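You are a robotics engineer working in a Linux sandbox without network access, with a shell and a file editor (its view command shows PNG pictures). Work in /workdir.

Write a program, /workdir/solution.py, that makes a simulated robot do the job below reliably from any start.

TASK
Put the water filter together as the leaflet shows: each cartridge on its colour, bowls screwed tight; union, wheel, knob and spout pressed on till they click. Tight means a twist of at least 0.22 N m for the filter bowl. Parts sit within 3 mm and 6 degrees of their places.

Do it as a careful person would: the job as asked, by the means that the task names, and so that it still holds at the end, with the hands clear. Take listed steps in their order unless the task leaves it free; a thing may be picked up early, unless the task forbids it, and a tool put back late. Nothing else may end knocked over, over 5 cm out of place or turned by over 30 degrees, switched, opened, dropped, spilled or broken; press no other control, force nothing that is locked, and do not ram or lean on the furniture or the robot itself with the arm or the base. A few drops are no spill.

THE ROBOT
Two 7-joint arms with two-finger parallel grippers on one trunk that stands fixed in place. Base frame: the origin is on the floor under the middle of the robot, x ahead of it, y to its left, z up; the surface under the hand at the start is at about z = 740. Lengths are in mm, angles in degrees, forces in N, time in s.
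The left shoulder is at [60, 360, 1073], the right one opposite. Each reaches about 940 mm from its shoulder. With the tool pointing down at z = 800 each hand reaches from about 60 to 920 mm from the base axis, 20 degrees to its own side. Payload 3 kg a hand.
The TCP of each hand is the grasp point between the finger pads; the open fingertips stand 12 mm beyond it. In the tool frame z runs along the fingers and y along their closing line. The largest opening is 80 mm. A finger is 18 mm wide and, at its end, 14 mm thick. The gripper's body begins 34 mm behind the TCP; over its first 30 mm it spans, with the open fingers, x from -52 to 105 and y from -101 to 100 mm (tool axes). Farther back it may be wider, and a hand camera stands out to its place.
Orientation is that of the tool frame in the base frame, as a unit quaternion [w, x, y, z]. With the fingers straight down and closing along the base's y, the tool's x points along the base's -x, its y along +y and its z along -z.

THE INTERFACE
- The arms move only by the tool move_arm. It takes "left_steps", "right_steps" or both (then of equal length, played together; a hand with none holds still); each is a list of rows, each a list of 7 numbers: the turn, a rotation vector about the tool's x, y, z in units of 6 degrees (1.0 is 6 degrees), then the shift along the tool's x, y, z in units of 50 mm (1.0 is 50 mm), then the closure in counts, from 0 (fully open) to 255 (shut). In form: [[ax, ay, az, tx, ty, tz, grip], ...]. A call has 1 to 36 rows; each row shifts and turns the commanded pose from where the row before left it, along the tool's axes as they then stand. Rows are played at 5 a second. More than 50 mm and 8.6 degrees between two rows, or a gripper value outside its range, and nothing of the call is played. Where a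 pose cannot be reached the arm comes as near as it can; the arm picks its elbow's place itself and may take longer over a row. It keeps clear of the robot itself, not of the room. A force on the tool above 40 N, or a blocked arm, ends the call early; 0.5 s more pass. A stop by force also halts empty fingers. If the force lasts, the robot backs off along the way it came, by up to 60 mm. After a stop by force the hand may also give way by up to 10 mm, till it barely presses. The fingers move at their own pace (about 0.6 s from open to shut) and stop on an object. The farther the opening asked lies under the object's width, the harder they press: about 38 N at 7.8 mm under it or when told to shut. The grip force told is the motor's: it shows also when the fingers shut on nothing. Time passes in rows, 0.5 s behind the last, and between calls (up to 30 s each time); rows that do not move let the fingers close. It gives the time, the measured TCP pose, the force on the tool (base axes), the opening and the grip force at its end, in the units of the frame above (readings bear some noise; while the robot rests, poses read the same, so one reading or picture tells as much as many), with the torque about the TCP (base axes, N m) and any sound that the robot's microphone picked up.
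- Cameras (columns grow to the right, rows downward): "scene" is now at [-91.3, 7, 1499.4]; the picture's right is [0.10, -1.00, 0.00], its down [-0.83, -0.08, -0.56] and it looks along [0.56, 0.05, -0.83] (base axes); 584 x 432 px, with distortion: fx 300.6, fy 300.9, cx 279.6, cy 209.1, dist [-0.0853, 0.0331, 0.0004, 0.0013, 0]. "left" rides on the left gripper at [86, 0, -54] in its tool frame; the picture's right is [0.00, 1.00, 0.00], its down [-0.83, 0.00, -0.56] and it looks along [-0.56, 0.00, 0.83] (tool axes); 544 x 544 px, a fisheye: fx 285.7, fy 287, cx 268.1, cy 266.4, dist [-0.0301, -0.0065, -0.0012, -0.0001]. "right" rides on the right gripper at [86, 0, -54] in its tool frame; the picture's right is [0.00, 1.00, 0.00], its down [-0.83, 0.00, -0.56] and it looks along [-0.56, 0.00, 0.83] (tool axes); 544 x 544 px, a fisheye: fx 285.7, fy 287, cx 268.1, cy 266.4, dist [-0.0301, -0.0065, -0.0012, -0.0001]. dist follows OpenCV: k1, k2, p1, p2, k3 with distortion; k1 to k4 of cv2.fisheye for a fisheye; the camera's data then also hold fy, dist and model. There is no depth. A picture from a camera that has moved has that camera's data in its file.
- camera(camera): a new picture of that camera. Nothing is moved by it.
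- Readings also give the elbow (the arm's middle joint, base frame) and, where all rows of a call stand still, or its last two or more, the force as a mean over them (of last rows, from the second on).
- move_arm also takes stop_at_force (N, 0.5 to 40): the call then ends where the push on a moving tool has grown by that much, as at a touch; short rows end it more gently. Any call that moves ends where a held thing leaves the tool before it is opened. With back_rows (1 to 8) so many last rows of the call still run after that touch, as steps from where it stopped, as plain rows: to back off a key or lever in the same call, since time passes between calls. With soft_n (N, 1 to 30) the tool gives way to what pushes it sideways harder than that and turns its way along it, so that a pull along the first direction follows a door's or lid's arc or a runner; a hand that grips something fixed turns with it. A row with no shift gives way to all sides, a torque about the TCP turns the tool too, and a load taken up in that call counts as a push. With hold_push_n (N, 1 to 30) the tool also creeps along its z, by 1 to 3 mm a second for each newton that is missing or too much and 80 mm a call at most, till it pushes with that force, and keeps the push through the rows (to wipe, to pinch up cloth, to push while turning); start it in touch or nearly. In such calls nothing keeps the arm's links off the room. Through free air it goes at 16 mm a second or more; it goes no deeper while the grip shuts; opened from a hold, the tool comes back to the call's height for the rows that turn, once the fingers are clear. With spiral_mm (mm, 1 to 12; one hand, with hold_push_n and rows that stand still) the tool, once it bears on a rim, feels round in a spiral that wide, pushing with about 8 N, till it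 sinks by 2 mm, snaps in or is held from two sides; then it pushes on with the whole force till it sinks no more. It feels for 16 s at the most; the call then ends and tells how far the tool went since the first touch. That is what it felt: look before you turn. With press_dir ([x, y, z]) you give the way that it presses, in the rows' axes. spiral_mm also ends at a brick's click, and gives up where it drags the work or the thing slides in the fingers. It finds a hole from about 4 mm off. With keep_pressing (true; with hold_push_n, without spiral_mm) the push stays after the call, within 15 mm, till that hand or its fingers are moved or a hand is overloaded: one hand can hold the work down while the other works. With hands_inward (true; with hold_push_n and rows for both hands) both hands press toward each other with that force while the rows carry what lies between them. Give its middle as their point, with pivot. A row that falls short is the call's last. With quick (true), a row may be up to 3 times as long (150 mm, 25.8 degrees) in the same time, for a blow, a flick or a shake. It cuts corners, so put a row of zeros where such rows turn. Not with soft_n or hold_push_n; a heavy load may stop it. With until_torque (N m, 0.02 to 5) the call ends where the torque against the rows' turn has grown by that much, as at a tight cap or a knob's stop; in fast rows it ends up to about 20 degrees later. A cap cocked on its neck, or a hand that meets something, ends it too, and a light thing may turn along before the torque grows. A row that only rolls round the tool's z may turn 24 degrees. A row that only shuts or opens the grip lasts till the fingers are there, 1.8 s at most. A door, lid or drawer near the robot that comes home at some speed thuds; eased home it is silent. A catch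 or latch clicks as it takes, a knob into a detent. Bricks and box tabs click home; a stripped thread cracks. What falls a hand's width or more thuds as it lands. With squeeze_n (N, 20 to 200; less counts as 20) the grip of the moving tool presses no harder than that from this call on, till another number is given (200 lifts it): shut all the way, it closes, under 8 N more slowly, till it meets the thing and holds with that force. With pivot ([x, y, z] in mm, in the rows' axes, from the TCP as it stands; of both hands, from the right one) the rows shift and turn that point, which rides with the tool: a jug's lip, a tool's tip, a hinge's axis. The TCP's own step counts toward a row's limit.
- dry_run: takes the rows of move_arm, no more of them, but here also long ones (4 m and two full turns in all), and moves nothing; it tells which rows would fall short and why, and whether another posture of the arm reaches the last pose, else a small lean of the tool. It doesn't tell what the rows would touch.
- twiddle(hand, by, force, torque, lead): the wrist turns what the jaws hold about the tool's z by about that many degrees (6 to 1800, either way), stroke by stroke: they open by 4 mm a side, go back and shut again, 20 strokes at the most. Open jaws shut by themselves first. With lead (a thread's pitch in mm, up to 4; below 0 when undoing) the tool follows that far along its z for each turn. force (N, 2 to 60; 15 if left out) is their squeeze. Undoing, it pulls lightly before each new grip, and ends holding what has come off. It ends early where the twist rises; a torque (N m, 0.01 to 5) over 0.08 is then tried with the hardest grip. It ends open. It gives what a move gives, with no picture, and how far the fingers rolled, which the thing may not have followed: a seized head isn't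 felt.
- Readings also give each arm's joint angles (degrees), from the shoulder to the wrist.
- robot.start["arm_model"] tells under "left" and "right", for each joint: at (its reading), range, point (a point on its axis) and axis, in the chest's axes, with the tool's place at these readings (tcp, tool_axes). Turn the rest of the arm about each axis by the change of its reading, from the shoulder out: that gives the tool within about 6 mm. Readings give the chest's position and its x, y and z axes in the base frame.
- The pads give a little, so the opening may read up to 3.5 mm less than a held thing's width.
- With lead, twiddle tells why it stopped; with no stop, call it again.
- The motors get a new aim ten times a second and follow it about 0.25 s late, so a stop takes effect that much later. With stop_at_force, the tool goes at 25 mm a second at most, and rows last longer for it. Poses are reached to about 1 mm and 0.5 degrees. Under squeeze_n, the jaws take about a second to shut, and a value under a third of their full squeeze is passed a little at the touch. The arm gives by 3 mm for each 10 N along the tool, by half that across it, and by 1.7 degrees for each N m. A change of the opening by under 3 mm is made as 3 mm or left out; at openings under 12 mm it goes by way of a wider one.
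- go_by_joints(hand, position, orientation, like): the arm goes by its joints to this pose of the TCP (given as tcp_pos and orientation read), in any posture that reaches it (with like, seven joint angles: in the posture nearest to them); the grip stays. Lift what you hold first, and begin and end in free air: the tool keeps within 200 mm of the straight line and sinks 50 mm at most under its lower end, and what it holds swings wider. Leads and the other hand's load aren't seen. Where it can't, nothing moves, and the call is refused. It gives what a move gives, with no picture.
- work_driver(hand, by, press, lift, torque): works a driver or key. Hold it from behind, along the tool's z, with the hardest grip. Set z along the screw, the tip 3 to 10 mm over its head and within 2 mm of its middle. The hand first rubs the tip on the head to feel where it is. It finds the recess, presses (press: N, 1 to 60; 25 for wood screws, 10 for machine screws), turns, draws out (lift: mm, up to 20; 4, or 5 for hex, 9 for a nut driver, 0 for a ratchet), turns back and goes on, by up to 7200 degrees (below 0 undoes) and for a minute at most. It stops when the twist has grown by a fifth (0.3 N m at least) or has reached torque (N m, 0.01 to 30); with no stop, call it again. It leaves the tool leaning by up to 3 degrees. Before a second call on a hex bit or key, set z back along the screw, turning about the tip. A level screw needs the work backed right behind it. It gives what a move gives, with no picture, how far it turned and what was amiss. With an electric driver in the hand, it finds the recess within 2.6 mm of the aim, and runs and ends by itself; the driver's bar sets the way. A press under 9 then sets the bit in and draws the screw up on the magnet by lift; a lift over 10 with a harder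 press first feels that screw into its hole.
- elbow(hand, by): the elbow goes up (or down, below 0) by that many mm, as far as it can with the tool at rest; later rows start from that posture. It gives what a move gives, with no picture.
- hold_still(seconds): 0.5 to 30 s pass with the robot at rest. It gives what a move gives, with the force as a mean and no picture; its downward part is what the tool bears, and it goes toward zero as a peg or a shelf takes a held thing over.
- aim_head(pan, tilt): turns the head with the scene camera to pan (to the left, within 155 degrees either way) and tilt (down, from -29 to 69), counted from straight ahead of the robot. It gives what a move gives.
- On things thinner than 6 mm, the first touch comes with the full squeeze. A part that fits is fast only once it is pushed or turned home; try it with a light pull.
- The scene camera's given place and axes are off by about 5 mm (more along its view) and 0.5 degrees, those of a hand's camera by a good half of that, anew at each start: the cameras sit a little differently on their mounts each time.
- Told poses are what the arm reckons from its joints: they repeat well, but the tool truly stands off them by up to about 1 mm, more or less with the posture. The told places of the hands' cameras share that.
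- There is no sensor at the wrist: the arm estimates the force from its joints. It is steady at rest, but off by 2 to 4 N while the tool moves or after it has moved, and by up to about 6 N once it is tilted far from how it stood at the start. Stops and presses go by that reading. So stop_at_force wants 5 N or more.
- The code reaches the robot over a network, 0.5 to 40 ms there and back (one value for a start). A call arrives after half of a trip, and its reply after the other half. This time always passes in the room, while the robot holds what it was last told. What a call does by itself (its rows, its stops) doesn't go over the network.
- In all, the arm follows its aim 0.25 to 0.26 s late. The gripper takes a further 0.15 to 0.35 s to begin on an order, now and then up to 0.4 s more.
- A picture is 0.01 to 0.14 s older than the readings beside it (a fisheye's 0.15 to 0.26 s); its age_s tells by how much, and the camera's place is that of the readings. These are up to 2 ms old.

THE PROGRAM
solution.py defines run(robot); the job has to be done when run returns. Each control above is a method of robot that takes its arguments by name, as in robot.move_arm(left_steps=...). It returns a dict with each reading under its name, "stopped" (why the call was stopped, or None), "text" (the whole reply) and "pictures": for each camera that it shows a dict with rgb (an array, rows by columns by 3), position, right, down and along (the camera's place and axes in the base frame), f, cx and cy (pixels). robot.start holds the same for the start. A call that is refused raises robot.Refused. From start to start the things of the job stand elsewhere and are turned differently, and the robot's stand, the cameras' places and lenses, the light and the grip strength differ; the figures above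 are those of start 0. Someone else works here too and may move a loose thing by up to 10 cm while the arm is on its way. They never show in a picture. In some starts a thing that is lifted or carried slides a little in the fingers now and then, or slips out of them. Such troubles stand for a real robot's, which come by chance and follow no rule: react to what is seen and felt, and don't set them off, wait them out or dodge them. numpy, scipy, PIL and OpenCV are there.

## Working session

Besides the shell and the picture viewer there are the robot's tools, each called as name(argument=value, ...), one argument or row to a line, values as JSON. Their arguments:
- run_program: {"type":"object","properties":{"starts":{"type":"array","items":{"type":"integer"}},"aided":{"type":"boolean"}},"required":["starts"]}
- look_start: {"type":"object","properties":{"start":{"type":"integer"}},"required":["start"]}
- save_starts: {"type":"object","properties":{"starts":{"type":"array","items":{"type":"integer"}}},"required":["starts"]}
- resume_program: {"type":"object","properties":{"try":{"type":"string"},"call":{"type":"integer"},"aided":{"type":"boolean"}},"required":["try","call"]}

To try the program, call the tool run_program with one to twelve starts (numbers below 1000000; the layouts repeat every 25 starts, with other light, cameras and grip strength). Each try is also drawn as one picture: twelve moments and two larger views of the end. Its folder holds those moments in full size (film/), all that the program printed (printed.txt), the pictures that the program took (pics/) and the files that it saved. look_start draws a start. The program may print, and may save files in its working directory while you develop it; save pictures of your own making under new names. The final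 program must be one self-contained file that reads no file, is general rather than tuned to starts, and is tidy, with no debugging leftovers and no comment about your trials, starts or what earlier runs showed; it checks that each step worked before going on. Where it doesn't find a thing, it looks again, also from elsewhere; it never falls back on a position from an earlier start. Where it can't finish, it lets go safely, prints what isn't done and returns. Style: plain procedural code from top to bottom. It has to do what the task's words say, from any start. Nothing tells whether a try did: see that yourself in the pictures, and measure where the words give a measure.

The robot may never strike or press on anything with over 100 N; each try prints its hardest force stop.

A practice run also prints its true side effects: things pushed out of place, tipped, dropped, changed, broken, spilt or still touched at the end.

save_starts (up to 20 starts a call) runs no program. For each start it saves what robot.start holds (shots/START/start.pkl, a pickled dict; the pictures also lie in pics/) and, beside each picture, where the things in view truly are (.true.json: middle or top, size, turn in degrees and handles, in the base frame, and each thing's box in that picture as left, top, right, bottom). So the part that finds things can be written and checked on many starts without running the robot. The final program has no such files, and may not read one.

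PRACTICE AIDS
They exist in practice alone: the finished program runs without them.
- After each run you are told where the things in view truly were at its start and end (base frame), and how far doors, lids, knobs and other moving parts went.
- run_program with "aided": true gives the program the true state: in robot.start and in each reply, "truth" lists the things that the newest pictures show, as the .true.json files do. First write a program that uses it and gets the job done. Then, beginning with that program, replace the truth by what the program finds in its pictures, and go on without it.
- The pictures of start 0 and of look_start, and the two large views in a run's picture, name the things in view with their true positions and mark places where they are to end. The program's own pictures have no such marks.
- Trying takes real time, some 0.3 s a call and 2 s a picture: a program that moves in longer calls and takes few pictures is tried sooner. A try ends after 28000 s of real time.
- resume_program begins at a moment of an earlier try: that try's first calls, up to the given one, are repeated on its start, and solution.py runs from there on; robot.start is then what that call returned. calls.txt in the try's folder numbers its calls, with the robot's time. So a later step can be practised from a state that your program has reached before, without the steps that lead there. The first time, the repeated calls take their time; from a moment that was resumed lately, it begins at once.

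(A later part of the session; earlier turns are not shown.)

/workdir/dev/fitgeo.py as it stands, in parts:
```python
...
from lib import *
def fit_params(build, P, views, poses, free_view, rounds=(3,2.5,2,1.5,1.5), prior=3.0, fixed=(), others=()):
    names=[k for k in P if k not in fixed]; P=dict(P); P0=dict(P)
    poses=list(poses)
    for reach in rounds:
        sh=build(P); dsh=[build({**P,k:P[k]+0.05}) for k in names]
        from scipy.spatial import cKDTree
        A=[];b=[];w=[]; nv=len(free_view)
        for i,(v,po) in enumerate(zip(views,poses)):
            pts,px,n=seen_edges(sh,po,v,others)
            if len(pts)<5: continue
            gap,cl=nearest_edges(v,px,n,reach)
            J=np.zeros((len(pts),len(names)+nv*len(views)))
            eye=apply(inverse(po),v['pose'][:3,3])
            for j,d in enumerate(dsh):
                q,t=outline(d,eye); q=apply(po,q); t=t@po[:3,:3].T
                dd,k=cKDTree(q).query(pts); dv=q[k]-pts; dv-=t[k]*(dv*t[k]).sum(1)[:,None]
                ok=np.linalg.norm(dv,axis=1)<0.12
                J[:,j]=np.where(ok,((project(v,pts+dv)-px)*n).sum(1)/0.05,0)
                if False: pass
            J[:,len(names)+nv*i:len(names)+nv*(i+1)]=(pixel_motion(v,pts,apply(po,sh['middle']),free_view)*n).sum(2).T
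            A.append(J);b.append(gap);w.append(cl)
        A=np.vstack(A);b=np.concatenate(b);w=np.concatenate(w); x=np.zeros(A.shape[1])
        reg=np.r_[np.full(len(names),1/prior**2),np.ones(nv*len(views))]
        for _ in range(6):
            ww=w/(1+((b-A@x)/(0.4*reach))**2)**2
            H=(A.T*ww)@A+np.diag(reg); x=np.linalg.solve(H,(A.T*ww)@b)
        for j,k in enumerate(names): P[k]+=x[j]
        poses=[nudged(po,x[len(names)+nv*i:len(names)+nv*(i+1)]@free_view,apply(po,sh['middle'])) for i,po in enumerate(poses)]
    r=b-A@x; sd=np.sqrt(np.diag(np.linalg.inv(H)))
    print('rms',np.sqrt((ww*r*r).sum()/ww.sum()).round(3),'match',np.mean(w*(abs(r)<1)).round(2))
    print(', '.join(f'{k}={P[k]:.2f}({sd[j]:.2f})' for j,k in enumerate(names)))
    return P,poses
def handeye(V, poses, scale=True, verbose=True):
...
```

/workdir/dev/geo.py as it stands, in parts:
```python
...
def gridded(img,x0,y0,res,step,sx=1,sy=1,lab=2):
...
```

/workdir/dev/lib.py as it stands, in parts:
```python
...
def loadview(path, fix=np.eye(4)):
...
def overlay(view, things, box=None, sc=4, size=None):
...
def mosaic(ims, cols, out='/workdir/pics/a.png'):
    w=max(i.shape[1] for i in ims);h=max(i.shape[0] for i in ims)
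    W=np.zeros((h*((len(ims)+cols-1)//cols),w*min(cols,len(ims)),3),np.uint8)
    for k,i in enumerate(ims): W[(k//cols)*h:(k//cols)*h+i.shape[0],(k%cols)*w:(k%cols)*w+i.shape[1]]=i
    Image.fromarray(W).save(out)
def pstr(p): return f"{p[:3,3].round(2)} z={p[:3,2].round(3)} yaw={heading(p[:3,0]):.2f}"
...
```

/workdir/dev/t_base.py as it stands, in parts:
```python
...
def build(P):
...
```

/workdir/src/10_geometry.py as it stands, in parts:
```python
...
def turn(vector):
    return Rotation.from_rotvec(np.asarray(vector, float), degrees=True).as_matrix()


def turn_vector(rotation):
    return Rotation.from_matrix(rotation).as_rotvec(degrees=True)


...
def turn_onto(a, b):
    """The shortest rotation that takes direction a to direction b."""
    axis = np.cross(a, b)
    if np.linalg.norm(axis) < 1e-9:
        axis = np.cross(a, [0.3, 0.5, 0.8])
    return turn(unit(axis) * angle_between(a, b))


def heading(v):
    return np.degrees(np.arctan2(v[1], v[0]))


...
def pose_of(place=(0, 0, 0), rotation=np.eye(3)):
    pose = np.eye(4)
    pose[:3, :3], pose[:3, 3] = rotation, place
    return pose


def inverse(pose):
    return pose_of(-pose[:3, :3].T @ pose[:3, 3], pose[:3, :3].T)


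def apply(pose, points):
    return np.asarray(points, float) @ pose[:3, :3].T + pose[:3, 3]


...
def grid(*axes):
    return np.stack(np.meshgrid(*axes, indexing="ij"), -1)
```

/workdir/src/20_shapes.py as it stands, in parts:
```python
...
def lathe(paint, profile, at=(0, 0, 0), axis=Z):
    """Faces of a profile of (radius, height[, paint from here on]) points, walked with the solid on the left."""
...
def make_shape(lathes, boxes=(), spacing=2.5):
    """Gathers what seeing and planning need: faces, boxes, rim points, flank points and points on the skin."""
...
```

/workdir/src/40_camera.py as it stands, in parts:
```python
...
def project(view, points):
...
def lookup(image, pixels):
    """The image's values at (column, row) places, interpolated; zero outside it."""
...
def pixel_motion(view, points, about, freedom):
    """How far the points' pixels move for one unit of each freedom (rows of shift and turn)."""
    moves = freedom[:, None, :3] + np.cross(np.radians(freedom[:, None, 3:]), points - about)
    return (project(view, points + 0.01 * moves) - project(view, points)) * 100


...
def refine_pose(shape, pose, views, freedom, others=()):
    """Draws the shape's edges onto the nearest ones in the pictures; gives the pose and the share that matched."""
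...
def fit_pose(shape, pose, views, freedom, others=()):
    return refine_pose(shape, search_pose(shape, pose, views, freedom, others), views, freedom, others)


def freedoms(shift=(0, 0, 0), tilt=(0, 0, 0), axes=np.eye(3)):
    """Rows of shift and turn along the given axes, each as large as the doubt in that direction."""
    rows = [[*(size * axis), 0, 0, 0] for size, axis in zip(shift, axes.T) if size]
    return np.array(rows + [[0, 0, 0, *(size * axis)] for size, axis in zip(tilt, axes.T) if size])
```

run_program(
  starts=[25],
  aided=true,
)

```text
start 25: the program ran to its end; ended at 185 s after 170 calls; force stops 0; side effects: none; picture: runs/006_start25/film.png
truly, at the start (base frame, mm): filter base middle [435.0, 46.0, 770.0], turned 13.0 degrees; bowl seal middle [380.0, 313.0, 758.0], turned -90.0 degrees; sediment cartridge middle [439.0, 487.0, 790.0], turned 30.0 degrees; centring disc middle [264.0, 472.0, 751.0], turned 90.0 degrees; bowl seal middle [465.0, 313.0, 758.0], turned -90.0 degrees; carbon cartridge middle [589.0, 564.0, 759.0], turned -6.0 degrees; centring disc middle [253.0, 306.0, 751.0], turned 122.0 degrees; bowl seal middle [550.0, 313.0, 758.0], turned -90.0 degrees; mineral cartridge middle [446.0, 415.0, 790.0], turned 8.0 degrees; centring disc middle [593.0, 395.0, 759.0], turned 167.0 degrees; inlet strainer middle [608.0, 303.0, 756.0], turned 114.0 degrees; filter bowl middle [577.0, -206.0, 776.0], turned -103.0 degrees; filter bowl middle [436.0, -302.0, 776.0], turned 120.0 degrees; filter bowl middle [291.0, -168.0, 776.0], turned -32.0 degrees; hose union middle [364.0, 442.0, 764.0], turned -62.0 degrees; month wheel middle [483.0, -377.0, 753.0], turned 153.0 degrees
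truly, at the end (base frame, mm): filter base middle [435.0, 46.0, 770.0], turned 13.0 degrees; bowl seal middle [380.0, 313.0, 758.0], turned -90.0 degrees; sediment cartridge middle [439.0, 487.0, 790.0], turned 30.0 degrees; bowl seal middle [465.0, 313.0, 758.0], turned -90.0 degrees; carbon cartridge middle [589.0, 564.0, 759.0], turned -6.0 degrees; centring disc middle [253.0, 306.0, 751.0], turned 122.0 degrees; bowl seal middle [550.0, 313.0, 758.0], turned -90.0 degrees; mineral cartridge middle [446.0, 415.0, 790.0], turned 8.0 degrees; centring disc middle [593.0, 395.0, 759.0], turned 167.0 degrees; inlet strainer middle [608.0, 303.0, 756.0], turned 114.0 degrees; filter bowl middle [577.0, -206.0, 776.0], turned -103.0 degrees; filter bowl middle [436.0, -302.0, 776.0], turned 120.0 degrees; filter bowl middle [291.0, -168.0, 776.0], turned -32.0 degrees; hose union middle [364.0, 442.0, 764.0], turned -62.0 degrees; month wheel middle [483.0, -377.0, 753.0], turned 153.0 degrees; flow knob middle [348.0, -237.0, 760.0], turned 69.0 degrees
-1.5, 0.8] [-3.5, -35.6, -15.6, 165.8, -4.6, 50.2, -102.9]
go left [431.7 430.  919. ] err [-0.4 -0.1 -0.4] [0.25 0.45 0.21] None 144.5 [] [-0.1, -0.5, 1.3] [-15.1, -15.9, 5.7, 166.1, 10.5, 19.6, -19.3]
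go left [431.3 429.1 980. ] err [-0.5 -0.3  0. ] [0. 0. 0.] None 146.6 [] [1.3, -0.5, -0.1] [-15.8, -26.9, 5.7, 163.7, 8.7, 33.1, -17.9]
go left [433.7 408.7 917.3] err [ 0.7  0.6 -0.3] [ 0.22 -0.16 -0.57] None 148.7 [] [0.5, -0.6, 1.3] [-44.8, -20.4, 45.2, 165.7, 1.9, 20.5, 58.6]
go left [434.2 409.1 980. ] err [-0.2 -0.1  0.4] [ 0.1   0.06 -0.01] None 150.8 [] [1.0, 0.5, -0.3] [-35.6, -31.2, 35.8, 163.2, 7.9, 34.1, 51.5]
go left [611.  303.  850.5] err [-1.2  1.  -0.7] [-0.23  0.22  0.02] None 153.7 [] [0.3, 0.1, 0.4] [-37.7, 26.4, 39.8, 131.0, -45.2, 23.3, 38.7]
go left [609.7 303.9 980. ] err [ 0.2 -0.3 -0.1] [0. 0. 0.] None 156.4 [] [-0.4, -1.0, 0.3] [-58.0, 7.7, 64.1, 132.0, -14.3, 34.7, 16.3]
go left [609.5 300.4 850.5] err [ 0.2 -0.3 -0.2] [-0.19  0.02  0.56] None 158.5 [] [-0.3, -0.7, 0.5] [-54.6, 37.3, 56.1, 128.5, -42.8, 30.6, -29.0]
go left [609.5 300.6 980. ] err [ 1.1 -0.6  0.2] [-0.04  0.16  0.  ] None 161.7 [] [-0.1, -0.1, 0.5] [-74.2, 28.1, 80.9, 127.7, -27.4, 44.1, -36.9]
go left [573.7 388.  859.6] err [ 0.  -0.3 -0.3] [-0.08  0.04 -0.14] None 164.4 [] [-0.5, -0.6, 1.7] [-27.5, 15.7, 17.5, 140.3, -64.1, 8.5, 71.0]
go left [573.7 387.8 980. ] err [-0.4 -0.1 -0.2] [-0.02  0.11  0.  ] None 167.0 [] [0.0, -0.8, 0.9] [-35.4, -5.2, 32.6, 145.8, -10.2, 18.9, 26.5]
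go left [616.5 375.3 840.1] err [0.5 0.8 0.4] [ 0.12 -0.01 -0.33] None 169.3 [] [0.2, -0.1, 0.9] [-35.0, 28.7, 33.5, 122.0, -28.7, 40.3, -21.0]
go left [616.9 375.7 980. ] err [-0.1 -0.3  0.1] [0. 0. 0.] None 171.8 [] [-0.4, 0.4, 1.3] [-40.8, 11.9, 41.2, 120.2, -12.7, 54.5, -31.8]
go left [578.8 558.1 861. ] err [1.4 0.9 0.1] [ 0.26 -0.    0.12] None 174.2 [] [-1.2, -0.5, 0.4] [-38.0, 19.0, 13.9, 135.2, -28.1, 11.7, 31.2]
go left [580.2 558.6 980. ] err [ 0.  -0.2 -0.1] [0. 0. 0.] None 176.6 [] [1.0, -0.4, -0.3] [-45.1, 2.8, 24.3, 135.3, -7.4, 26.5, 14.8]
go left [587.  552.5 861. ] err [-0.2  0.5 -0.1] [-0.55 -0.37 -0.08] None 178.5 [] [0.0, -0.6, 0.4] [-30.9, 20.3, 11.8, 127.8, -39.1, 30.2, 93.9]
go left [587.  552.3 980. ] err [-0.6  1.2 -0.7] [ 0.    0.17 -0.09] None 180.8 [] [0.5, 0.1, -0.5] [-32.8, 6.2, 15.5, 127.3, -24.8, 42.1, 80.3]
go left [629.9 564.  853.2] err [ 1.3 -0.9  0.9] [-0.03 -0.33  0.23] None 183.6 [] [-0.4, 0.2, -0.1] [-40.7, 35.7, 24.9, 102.5, -21.5, 59.8, -5.1]
```

```bash
cd /workdir/dev; grep -v "^go" ../runs/006_start25/printed.txt | cut -c1-420 | head -32; cat > t_base3.py <<'E'
from fitgeo import *
exec(open('t_base.py').read().split("P=dict(H")[0])
_,_,P,s=pickle.load(open('base_fit2.pkl','rb'))
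P={k:v*s for k,v in P.items()}; P['no']=23.5; P['ni']=20.4
dz=60-P['st']
for k in 'H nh fl ph ih it gh gt bh bt st'.split(): P[k]+=dz
R=sorted(glob.glob('../runs/006_start25/pics/*_right.png'))[5:15]; L=sorted(glob.glob('../runs/006_start25/pics/*_left.png'))[1:5]
out={}
for nm,fs in (('right',R),('left',L)):
    V=[loadview(f) for f in fs]
    p0=pose_of([435,46,740],turn(Z*13)); sh=build(P)
    poses=[fit_pose(sh,p0,[v],freedoms((3,3,3),(.5,.5,.7)))[0] for v in V]
    P2,poses=fit_params(build,P,V,poses,freedoms((3,3,3),(1,1,1)),fixed=('H','ny','pitch'),rounds=(1.5,1.5,1.5))
    out[nm]=handeye(V,poses,scale=nm=='right')
pickle.dump(out,open('he25.pkl','wb'))
E
python3 t_base3.py
```

```text
zero [479.4, -0.7, 959.9] [0.0, -0.001, 1.0, 0.0] 4.2
zero [479.5, -0.7, 960.3] [0.0, -0.001, 1.0, 0.0] 4.9
zero [479.5, -0.7, 960.3] [0.0, -0.001, 1.0, 0.0] 5.6
zero [479.5, -0.7, 960.3] [0.0, -0.001, 1.0, 0.0] 6.3
step 0.3 [479.5, 0.3, 960.2] [0.0, -0.001, 1.0, 0.0]
step 0.3 [479.5, 0.2, 960.0] [0.0, -0.001, 1.0, 0.0]
step 0.3 [479.5, 0.2, 960.1] [0.0, -0.001, 1.0, 0.0]
step 0.3 [479.5, 0.2, 960.1] [0.0, -0.001, 1.0, 0.0]
step -0.3 [479.5, 0.3, 960.1] [0.0, -0.001, 1.0, 0.0]
step -0.3 [479.5, 0.2, 960.1] [0.0, -0.001, 1.0, 0.0]
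step -0.3 [479.5, 0.2, 960.1] [0.0, -0.001, 1.0, 0.0]
step 1 [480.2, 1.3, 960.5] [0.0, -0.001, 1.0, 0.0]
step 1 [480.1, 2.0, 960.5] [0.0, -0.001, 1.0, 0.0]
step -1 [480.0, 1.3, 960.3] [0.0, -0.001, 1.0, 0.0]
step -1 [480.3, 0.3, 960.3] [0.0, -0.001, 1.0, 0.0]
hold [480.3, 0.3, 960.4] [0.0, -0.001, 1.0, 0.0]
{'stopped': None, 'text': 'right hand would fall short: row 1 (row 1: the arm would meet the other arm; short by 326.0 mm and 0.0 degrees; no clear posture reaches the last pose from here)', 'right hand would fall short': 'row 1 (row 1: the arm would meet the other arm; short by 326.0 mm and 0.0 degrees; no clear posture reaches the last pose from here)', 'truth': [{'name': 'filter base', 'centre': [435.0, 46.0, 770.
every row is in reach
[111.0, 9.7, -66.5, 124.4, 10.0, 52.8, 118.8] 48.0 [437.9, 27.5, 999.8]
rms 0.257 match 0.72
no=24.81(0.04), ni=20.85(0.03), nh=53.35(0.14), fl=34.80(0.20), pr=5.90(0.04), ph=58.10(0.17), dr=5.83(0.06), dx=-8.10(0.09), dy=-8.50(0.10), ir=17.17(0.05), ih=45.89(0.19), io=13.09(0.04), it=56.97(0.15), ii=7.49(0.07), ix=-126.36(0.08), iy=-41.16(0.08), gr=11.07(0.05), gh=40.44(0.18), gp=3.88(0.07), gt=51.55(0.24), gx=-46.81(0.07), gy=-41.15(0.08), br=11.00(0.05), bh=40.41(0.19), bp=3.86(0.07), bt=51.68(0.22), bx=46.97(0.09), by=-41.14(0.08), so=11.79(0.07), si=7.07(0.12), st=60.19(0.19), sx=126.43(0.15), sy=-41.30(0.11)
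[[ 0.08   0.09  -0.29  -0.03  -0.065 -0.05 ]
 [ 0.01  -0.11  -0.07  -0.055 -0.    -0.045]
 [ 0.16  -0.12   0.27  -0.105  0.005 -0.035]
 [-0.     0.01   0.04  -0.02   0.005  0.045]
 [-0.11   0.03   0.28   0.07   0.04   0.005]
 [-0.01  -0.14   0.08   0.005  0.03   0.01 ]
 [-0.     0.05   0.15   0.005  0.005  0.02 ]
 [ 0.05   0.2   -0.22   0.09  -0.015  0.01 ]
 [-0.11   0.03  -0.22  -0.01  -0.015  0.05 ]
 [-0.06  -0.03  -0.02   0.05   0.01  -0.005]]
fix [ 1.09  0.74  1.08  0.06 -0.01  0.28] scale 0.9802 base [434.33  44.72 741.59] z=[-0.001  0.006  1.   ] yaw=12.54
rms 0.237 match 0.76
no=24.78(0.05), ni=20.86(0.04), nh=53.45(0.34), fl=34.77(0.36), pr=6.00(0.06), ph=58.25(0.39), dr=5.75(0.09), dx=-8.20(0.15), dy=-8.67(0.17), ir=17.13(0.11), ih=45.26(0.35), io=12.91(0.09), it=56.86(0.31), ii=7.37(0.13), ix=-126.48(0.19), iy=-41.25(0.21), gr=10.96(0.10), gh=40.53(0.40), gp=3.65(0.13), gt=51.44(0.43), gx=-46.99(0.11), gy=-41.31(0.19), br=10.90(0.11), bh=40.46(0.45), bp=3.89(0.12), bt=51.34(0.42), bx=46.87(0.13), by=-41.31(0.19), so=11.79(0.12), si=7.36(0.17), st=59.78(0.53), sx=126.84(0.32), sy=-41.90(0.33)
[[-0.01  -0.06  -0.24  -0.07   0.01  -0.02 ]
 [ 0.13   0.07  -0.07   0.045 -0.03   0.055]
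 [-0.15   0.04   0.3    0.06  -0.045  0.005]
 [ 0.04  -0.06   0.03  -0.035  0.065 -0.035]]
fix [ -9.32   8.16 -13.92  -0.     4.29  -4.33] scale 1.0 base [434.52  44.32 752.18] z=[-0.003  0.001  1.   ] yaw=18.79
```

```bash
cd /workdir
cd dev; cat > t_he.py <<'E'
from fitgeo import *
def base_shape():
    H=35;L=[]
    for x,c in ((-92,'cream'),(0,'black'),(92,'orange')):
        L.append(lathe('white',[(24.3,H),(24.3,53.2),(20.4,53.2),(20.4,H+.1,c),(5.8,H+.1),(5.8,58),(0,58)],(x,32,0)))
        L.append(lathe('white',[(7,H+.1),(5.7,H+.1,c),(0,H+.1)],(x-8,-8,0)))
    L.append(lathe('white',[(18,H),(16.85,H,'red'),(16.85,46),(12.85,46,'white'),(12.85,56.8),(7.35,56.8),(7.35,H)],(-124,-40,0)))
    for x,c in ((-46,'green'),(46,'blue')):
        L.append(lathe('white',[(12,H),(10.85,H,c),(10.85,40.6),(3.8,40.6,'grey'),(3.8,51.5),(0,51.5)],(x,-40,0)))
    L.append(lathe('metal',[(11.6,H),(11.6,60),(6.95,60),(6.95,H)],(124,-40,0)))
    return make_shape(L,[(np.array([-150,-70,0.]),np.array([150,70,34.9]),'white')])
def solve(V,poses):
    rel=[inverse(v['pose'])@p for v,p in zip(V,poses)]
    def res(x):
        fix=pose_of(x[:3],turn(x[3:6])); B=pose_of([x[6],x[7],740],turn(Z*x[8])); out=[]
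        for v,r in zip(V,rel):
            d=inverse(B)@v['told']@fix@r
            out+= [*d[:3,3]/.2,*(turn_vector(d[:3,:3])/.08)]
        return np.r_[out,x[:3]/2.5,x[3:6]/.3]
    s=least_squares(res,np.r_[np.zeros(6),poses[0][:2,3],heading(poses[0][:3,0])]); x=s.x
    print(x.round(2)); print((res(x)[:-6].reshape(-1,6)*[.2,.2,.2,.08,.08,.08]).std(0).round(2),res(x)[:-6].reshape(-1,6).mean(0).round(2))
    return pose_of(x[:3],turn(x[3:6]))
if __name__=='__main__':
    R=sorted(glob.glob('../runs/006_start25/pics/*_right.png'))[5:15]; L=sorted(glob.glob('../runs/006_start25/pics/*_left.png'))[1:5]
    out={}
    for nm,fs in (('right',R),('left',L)):
        V=[loadview(f) for f in fs]
        p0=pose_of([435,46,740],turn(Z*13)); sh=base_shape()
        poses=[fit_pose(sh,p0,[v],freedoms((3,3,3),(.5,.5,.7)))[0] for v in V]
        poses=[refine_pose(sh,p,[v],freedoms((3,3,3),(.5,.5,.7)))[0] for v,p in zip(V,poses)]
        out[nm]=solve(V,poses)
    pickle.dump(out,open('he25.pkl','wb'))
    def crop(f,nm,T,r):
        v=loadview(f,out[nm]); c=project(v,np.array(T,float)); s=r/np.linalg.norm(v['pose'][:3,3]-T)*286
        M=np.array([[-150/s,0,150+c[0]*150/s],[0,-150/s,150+c[1]*150/s]]); im=cv2.warpAffine(v['rgb'],M,(300,300),flags=cv2.INTER_CUBIC)
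        cv2.putText(im,v['name'],(2,10),0,.35,(255,255,0),1); return im
    R=sorted(glob.glob('../runs/006_start25/pics/*_right.png'))[15:]; L=sorted(glob.glob('../runs/006_start25/pics/*_left.png'))[5:]
    ims=[crop(f,'right',T,r) for f,(T,r) in zip(R,(([348,-237,760],25),([291,-168,776],70),([291,-168,776],70),([345,-295,815],80),([345,-295,815],80),([483,-377,753],25),([577,-206,776],70),([577,-206,776],70),([577,-206,776],70)))]
    ims+=[crop(f,'left',T,r) for f,(T,r) in zip(L,(([465,313,758],38),([380,313,758],38),([364,442,764],38),([364,442,764],38),([446,430,800],70),([446,430,800],70),([608,303,756],25),([608,303,756],25),([593,395,759],30),([593,395,759],30),([589,564,759],55),([589,564,759],55),([589,564,759],55)))]
    mosaic(ims[:14]+ims[15:18]+ims[19:],5)
E
python3 t_he.py
```

```text
[  0.6    0.19   1.46   0.03   0.13   0.23 434.36  44.52  12.69]
[0.08 0.12 0.19 0.07 0.11 0.04] [ 0.    0.    0.02 -2.55  0.23  0.  ]
[  1.74  -0.64  -0.13   0.09   0.28   0.21 434.45  43.88  12.77]
[0.07 0.07 0.16 0.1  0.14 0.02] [ 0.    0.    0.   -1.91 -0.77 -0.  ]
```

View /workdir/pics/a.png

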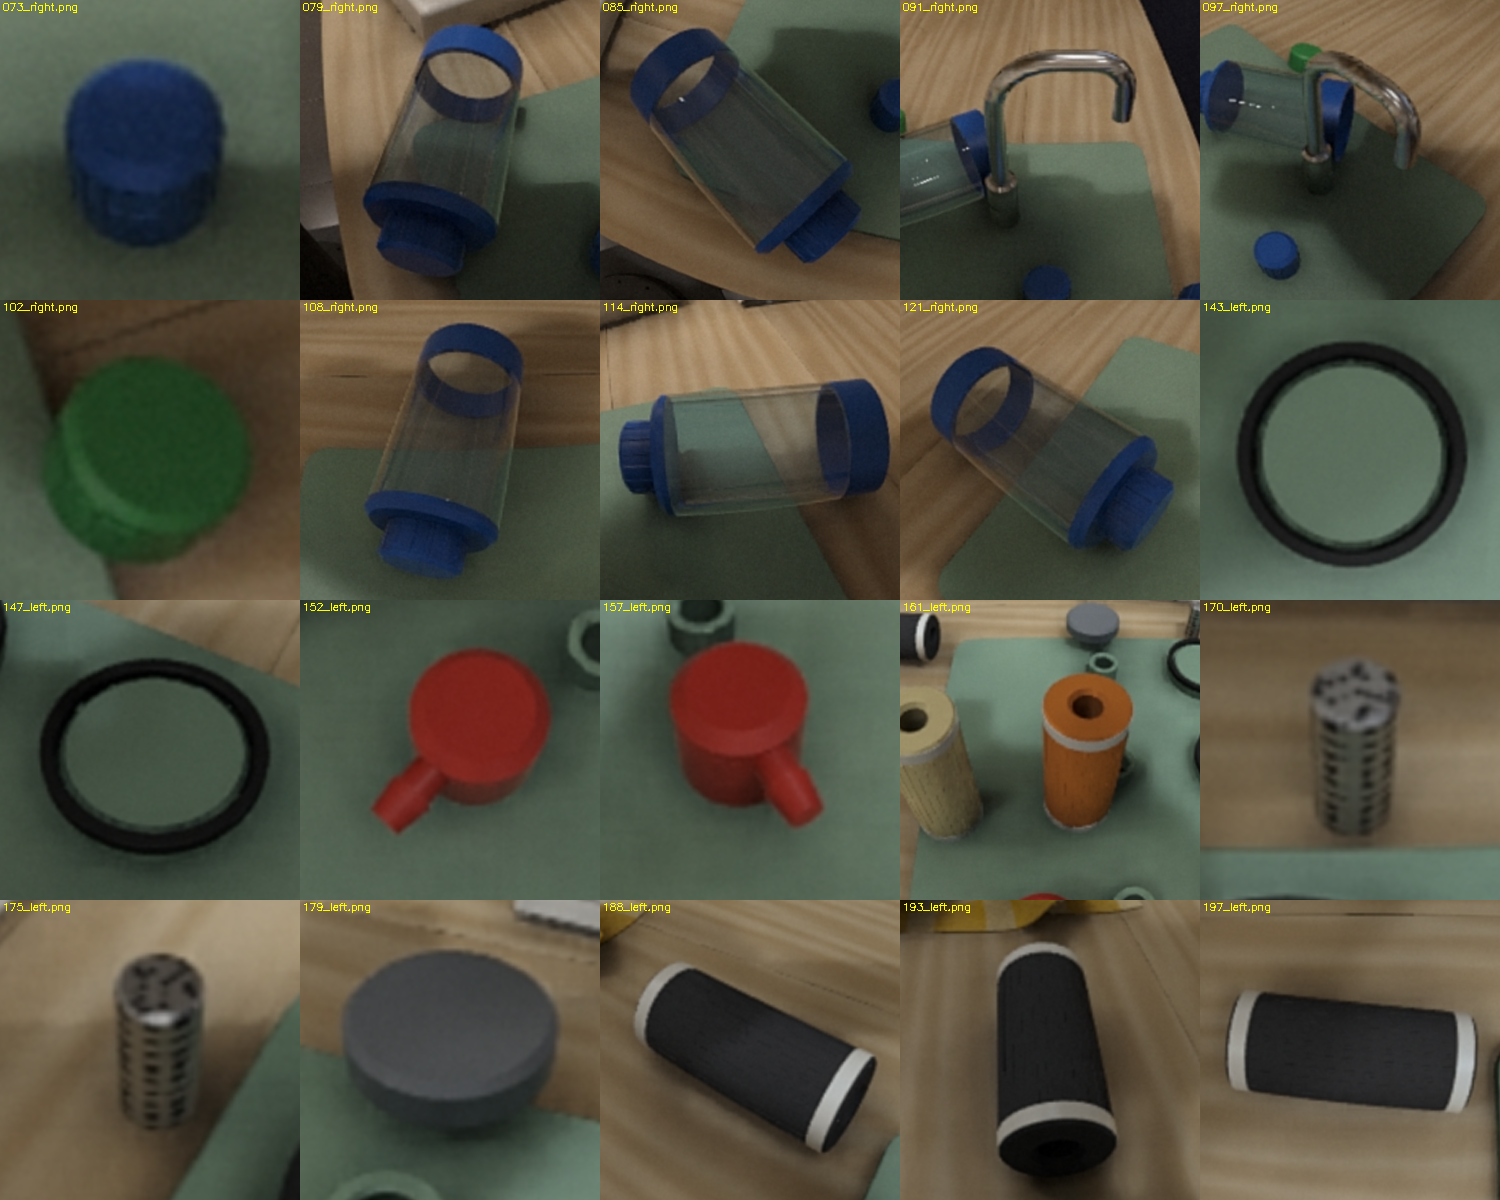

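```bash
cd /workdir/dev; python3 - <<'E'
s=open('fitgeo.py').read()
s=s.replace("prior=3.0, fixed=(), others=()):","prior=3.0, fixed=(), others=(), shared=np.zeros((0,6))):")
s=s.replace("J=np.zeros((len(pts),len(names)+nv*len(views)))","J=np.zeros((len(pts),len(names)+nv*len(views)+len(shared)))")
s=s.replace("            A.append(J)","            if len(shared): J[:,-len(shared):]=(pixel_motion(v,pts,apply(po,sh['middle']),shared)*n).sum(2).T\n            A.append(J)")
s=s.replace("np.ones(nv*len(views))]","np.ones(nv*len(views)+len(shared))]")
s=s.replace("@free_view,apply(po","@free_view+(x[len(x)-len(shared):]@shared),apply(po")
open('fitgeo.py','w').write(s)
E
cat > t_parts.py <<'E'
from fitgeo import *
he=pickle.load(open('he25.pkl','rb'))
def V(h,ns): return [loadview(f'../runs/006_start25/pics/{n:03d}_{h}.png',he[h]) for n in ns]
small=freedoms((.02,.02,.02)); ims=[]
def do(name,build,P,views,pose,free,fixed=(),show=(0,),rounds=(3,2.5,2,1.5,1.5)):
    print('---',name)
    p,m=fit_pose(build(P),pose,views,free)
    P,poses=fit_params(build,P,views,[p]*len(views),small,shared=free,fixed=fixed,rounds=rounds,prior=1)
    print(pstr(poses[0]), apply(poses[0],build(P)['middle']).round(1))
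    for i in show: ims.append(overlay(views[i],[(build(P),poses[i])],size=300))
def lying(c,yaw,h): 
    a=turn(Z*yaw)[:,0]; return pose_of(np.array(c)-a*h/2,turn_onto(Z,a))
bowl=lambda P: make_shape([lathe('blue',[(P['ri'],0),(P['r'],0),(P['r'],P['h1']),(P['ri'],P['h1']),(P['ri'],0)]),lathe('glass',[(P['rg'],P['h1']),(P['rg'],P['h2'])]),
   lathe('blue',[(0,P['h2']),(P['r2'],P['h2']),(P['r2'],P['h3']),(P['rk'],P['h3']),(P['rk'],P['h']),(0,P['h'])])])
Pb=dict(r=28.5,ri=25.5,h1=18,rg=28,h2=95,r2=28.5,h3=99,rk=17,h=115)
do('bowl',bowl,Pb,V('right',[108,114,121]),lying([577,-206,776],167,115),freedoms((3,3,1),(1,1,3)),show=(0,1))
do('bowl',bowl,Pb,V('right',[79,85]),lying([291,-168,776],-122,115),freedoms((3,3,1),(1,1,3)),show=(1,))
knob=lambda P: make_shape([lathe('blue',[(0,0),(P['r'],0),(P['r'],P['h']-P['c']),(P['r']-P['c'],P['h']),(0,P['h'])])])
do('knob',knob,dict(r=13,h=23,c=1.5),V('right',[73,79,85,91,97]),pose_of([348,-237,748]),freedoms((3,3,0)),fixed=('c',))
do('wheel',knob,dict(r=16,h=17,c=1.5),V('right',[102]),pose_of([483,-377,745],turn([19,0,0])),freedoms((3,3,1),(5,5,0)),fixed=('c','h'))
def seal(P):
    a=np.radians(np.arange(0,361,30)-90); return make_shape([lathe('black',[(P['R']+P['r']*np.cos(t),2.5+P['r']*np.sin(t)) for t in a]),lathe('mat',[(P['b'],0),(P['b'],P['bh']),(0,P['bh'])])])
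do('seal',seal,dict(R=26.5,r=2.5,b=22.5,bh=4),V('left',[143,147,152]),pose_of([465,313,756]),freedoms((2,2,1)))
union=lambda P: make_shape([lathe('red',[(0,0),(P['r'],0),(P['r'],P['h']-P['c']),(P['r']-P['c'],P['h']),(0,P['h'])]),lathe('red',[(P['rn'],P['r']-1),(P['rn'],P['l']-8),(P['rt'],P['l']),(0,P['l'])],(0,0,P['zn']),-X)])
do('union',union,dict(r=17,h=32,c=2,rn=6,rt=5,l=34,zn=23),V('left',[152,157,147,143]),pose_of([364,442,748],turn(Z*-62))@pose_of([8.5,0,0]),freedoms((3,3,0),(0,0,4)),show=(0,1))
cart=lambda P: make_shape([lathe('black',[(P['ri'],0),(P['r'],0,'white'),(P['r'],P['b'],'black'),(P['r'],P['h']-P['b2'],'white'),(P['r'],P['h'],'black'),(P['ri'],P['h']),(P['ri'],0)])])
Pc=dict(r=18.5,ri=7,h=85,b=6,b2=6)
do('carbon',cart,Pc,V('left',[188,193,197]),lying([589,564,759],84,85),freedoms((2,2,1),(0,0,3)),show=(1,))
do('orange',cart,Pc,V('left',[161,166]),pose_of([446,415,748]),freedoms((2,2,0)))
st=lambda P: make_shape([lathe('metal',[(0,0),(P['r'],0),(P['r'],P['h']),(0,P['h'])])])
do('strainer',st,dict(r=7,h=33),V('left',[170,175]),pose_of([608,303,740]),freedoms((2,2,0)))
disc=lambda P: make_shape([lathe('grey',[(0,0),(6,0),(6,P['z']),(P['r'],P['z']),(P['r'],P['h']-P['c']),(P['r']-P['c'],P['h']),(0,P['h'])])])
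do('disc',disc,dict(r=21,h=22,z=13,c=1.5),V('left',[179,183]),pose_of([593,395,748]),freedoms((2,2,0),(1,1,0)),fixed=('c',))
sys.path.insert(0,'.'); import geo
vs=V('right',[91,97,85,79,73])
for v in vs[:2]:
    g=grid(np.arange(900,735,-.55),np.arange(380,215,-.55)); P3=np.stack([g[...,1],np.full(g.shape[:2],-295.),g[...,0]],-1)
    ims.append(geo.gridded(lookup(v['rgb'],project(v,P3)),380,900,.55,10,-1,-1))
mosaic(ims,5)
E
python3 t_parts.py
```

```text
--- bowl
rms 0.271 match 0.56
r=28.24(0.08), ri=25.83(0.14), h1=17.87(0.16), rg=28.67(0.06), h2=92.68(0.17), r2=28.18(0.15), h3=97.54(0.22), rk=17.17(0.15), h=114.07(0.19)
[ 632.22 -218.63  775.8 ] z=[-0.974  0.225  0.002] yaw=76.49 [ 576.7 -205.8  775.9]
--- bowl
rms 0.254 match 0.57
r=28.32(0.10), ri=25.49(0.18), h1=17.59(0.21), rg=28.68(0.08), h2=92.63(0.26), r2=28.00(0.21), h3=98.49(0.26), rk=17.29(0.16), h=114.02(0.26)
[ 317.83 -117.5   776.55] z=[-0.485 -0.875 -0.005] yaw=-29.18 [ 290.2 -167.4  776.2]
--- knob
rms 0.254 match 0.73
r=12.58(0.09), h=21.55(0.36)
[ 347.4  -236.43  748.  ] z=[0. 0. 1.] yaw=0.00 [ 347.3 -236.4  758.8]
--- wheel
rms 0.215 match 0.76
r=15.86(0.17)
[ 482.03 -372.77  744.51] z=[-0.009 -0.394  0.919] yaw=-0.03 [ 482.  -376.1  752.3]
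--- seal
rms 0.287 match 0.9
R=26.24(0.09), r=3.22(0.07), b=22.97(0.10), bh=3.03(0.27)
[464.62 312.55 755.64] z=[0. 0. 1.] yaw=0.00 [464.6 312.6 758.1]
--- union
rms 0.274 match 0.84
r=16.81(0.08), h=31.17(0.73), c=2.83(0.73), rn=5.46(0.21), rt=4.35(0.28), l=33.89(0.24), zn=22.78(0.49)
[366.99 433.54 748.  ] z=[0. 0. 1.] yaw=-61.84 [362.9 441.1 763.6]
--- carbon
rms 0.194 match 0.83
r=18.57(0.05), ri=6.92(0.36), h=81.98(0.15), b=6.00(0.12), b2=5.83(0.16)
[583.56 522.71 759.21] z=[0.109 0.994 0.   ] yaw=-6.25 [588.  563.5 759.2]
--- orange
rms 0.278 match 0.78
r=18.39(0.06), ri=5.81(0.24), h=84.51(0.17), b=8.80(0.46), b2=6.55(0.27)
[444.99 414.74 748.  ] z=[0. 0. 1.] yaw=0.00 [445.  414.7 790.3]
--- strainer
rms 0.272 match 0.75
r=6.81(0.08), h=32.63(0.31)
[606.74 302.5  740.  ] z=[0. 0. 1.] yaw=0.00 [606.7 302.5 756.3]Traceback (most recent call last):
  File "/workdir/dev/t_parts.py", line 33, in <module>
    do('disc',disc,dict(r=21,h=22,z=13,c=1.5),V('left',[179,183]),pose_of([593,395,748]),freedoms((2,2,0),(1,1,0)),fixed=('c',))
                                              ~^^^^^^^^^^^^^^^^^^
  File "/workdir/dev/t_parts.py", line 3, in V
    def V(h,ns): return [loadview(f'../runs/006_start25/pics/{n:03d}_{h}.png',he[h]) for n in ns]
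                         ~~~~~~~~^^^^^^^^^^^^^^^^^^^^^^^^^^^^^^^^^^^^^^^^^^^^^^^^^^^
  File "/workdir/dev/lib.py", line 8, in loadview
    p = json.load(open(path.replace('.png','.json')))
                  ~~~~^^^^^^^^^^^^^^^^^^^^^^^^^^^^^^
FileNotFoundError: [Errno 2] No such file or directory: '../runs/006_start25/pics/183_left.json'
```

View /workdir/pics/a.png

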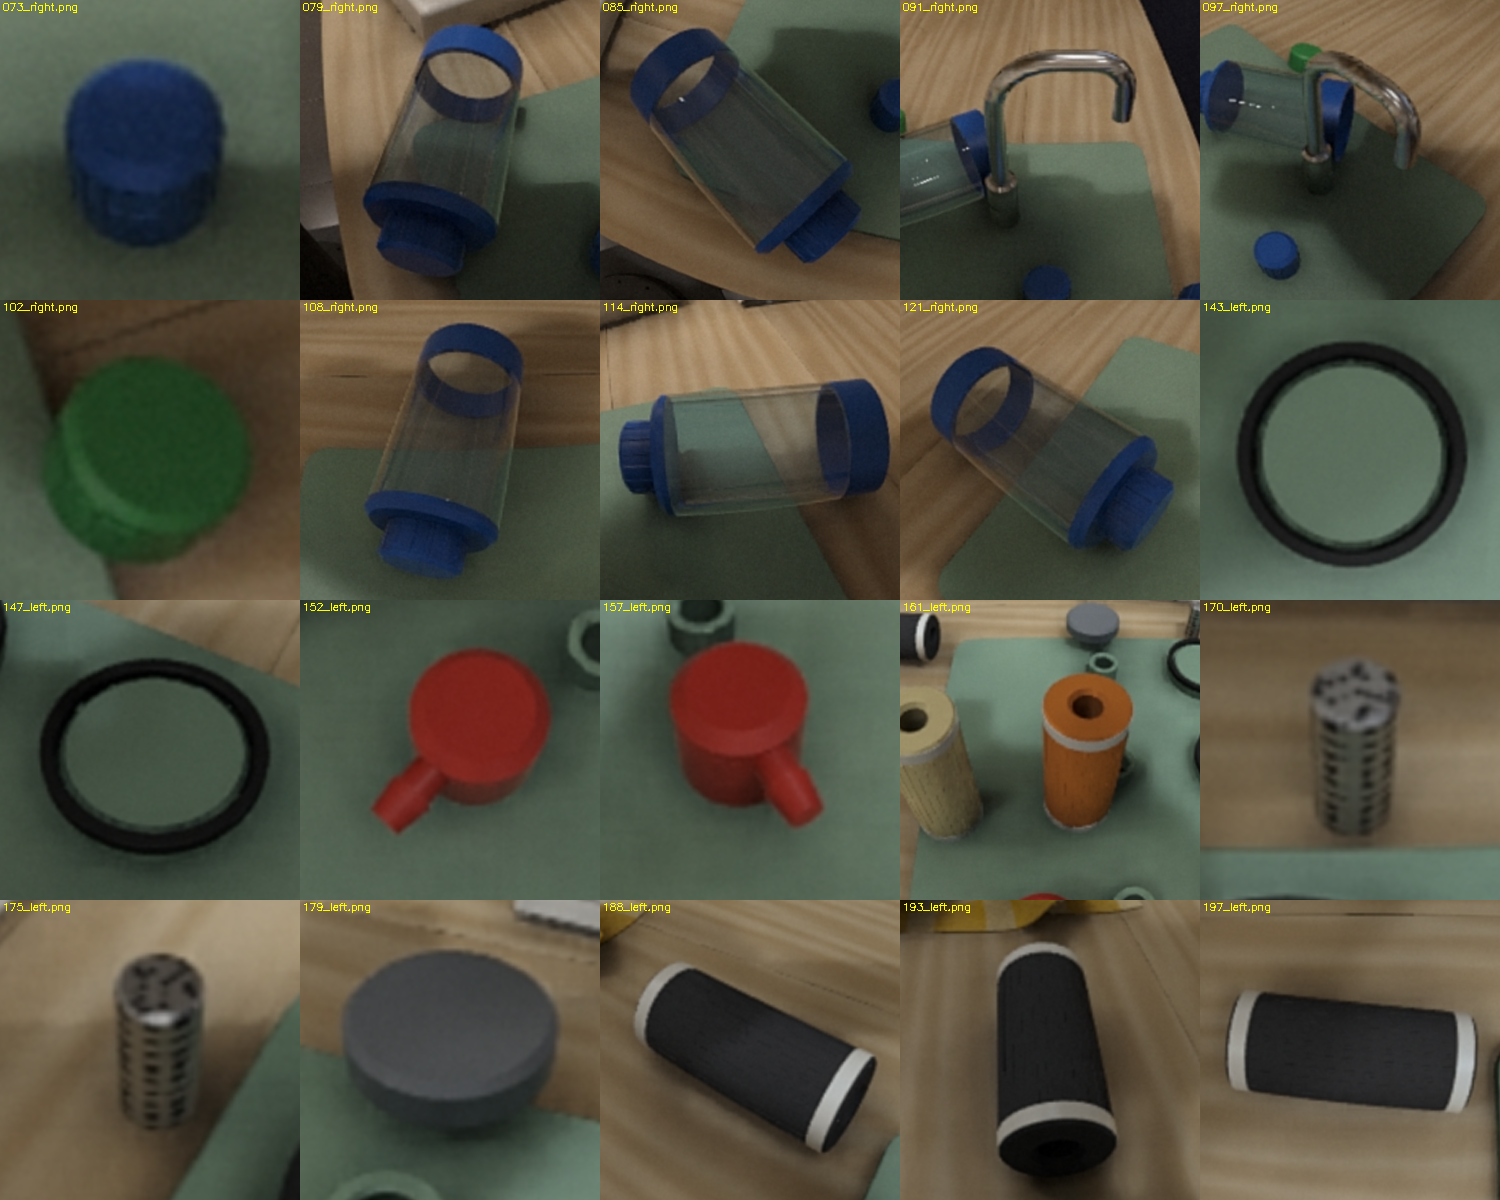

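```bash
cd /workdir/dev; sed -i 's/\[179,183\]/[179,184]/' t_parts.py; python3 t_parts.py | tail -4
```

```text
--- disc
rms 0.229 match 0.6
r=20.90(0.12), h=22.20(0.36), z=12.57(0.51)
[591.98 394.21 748.  ] z=[0.011 0.031 0.999] yaw=-0.01 [592.1 394.6 759.1]
```

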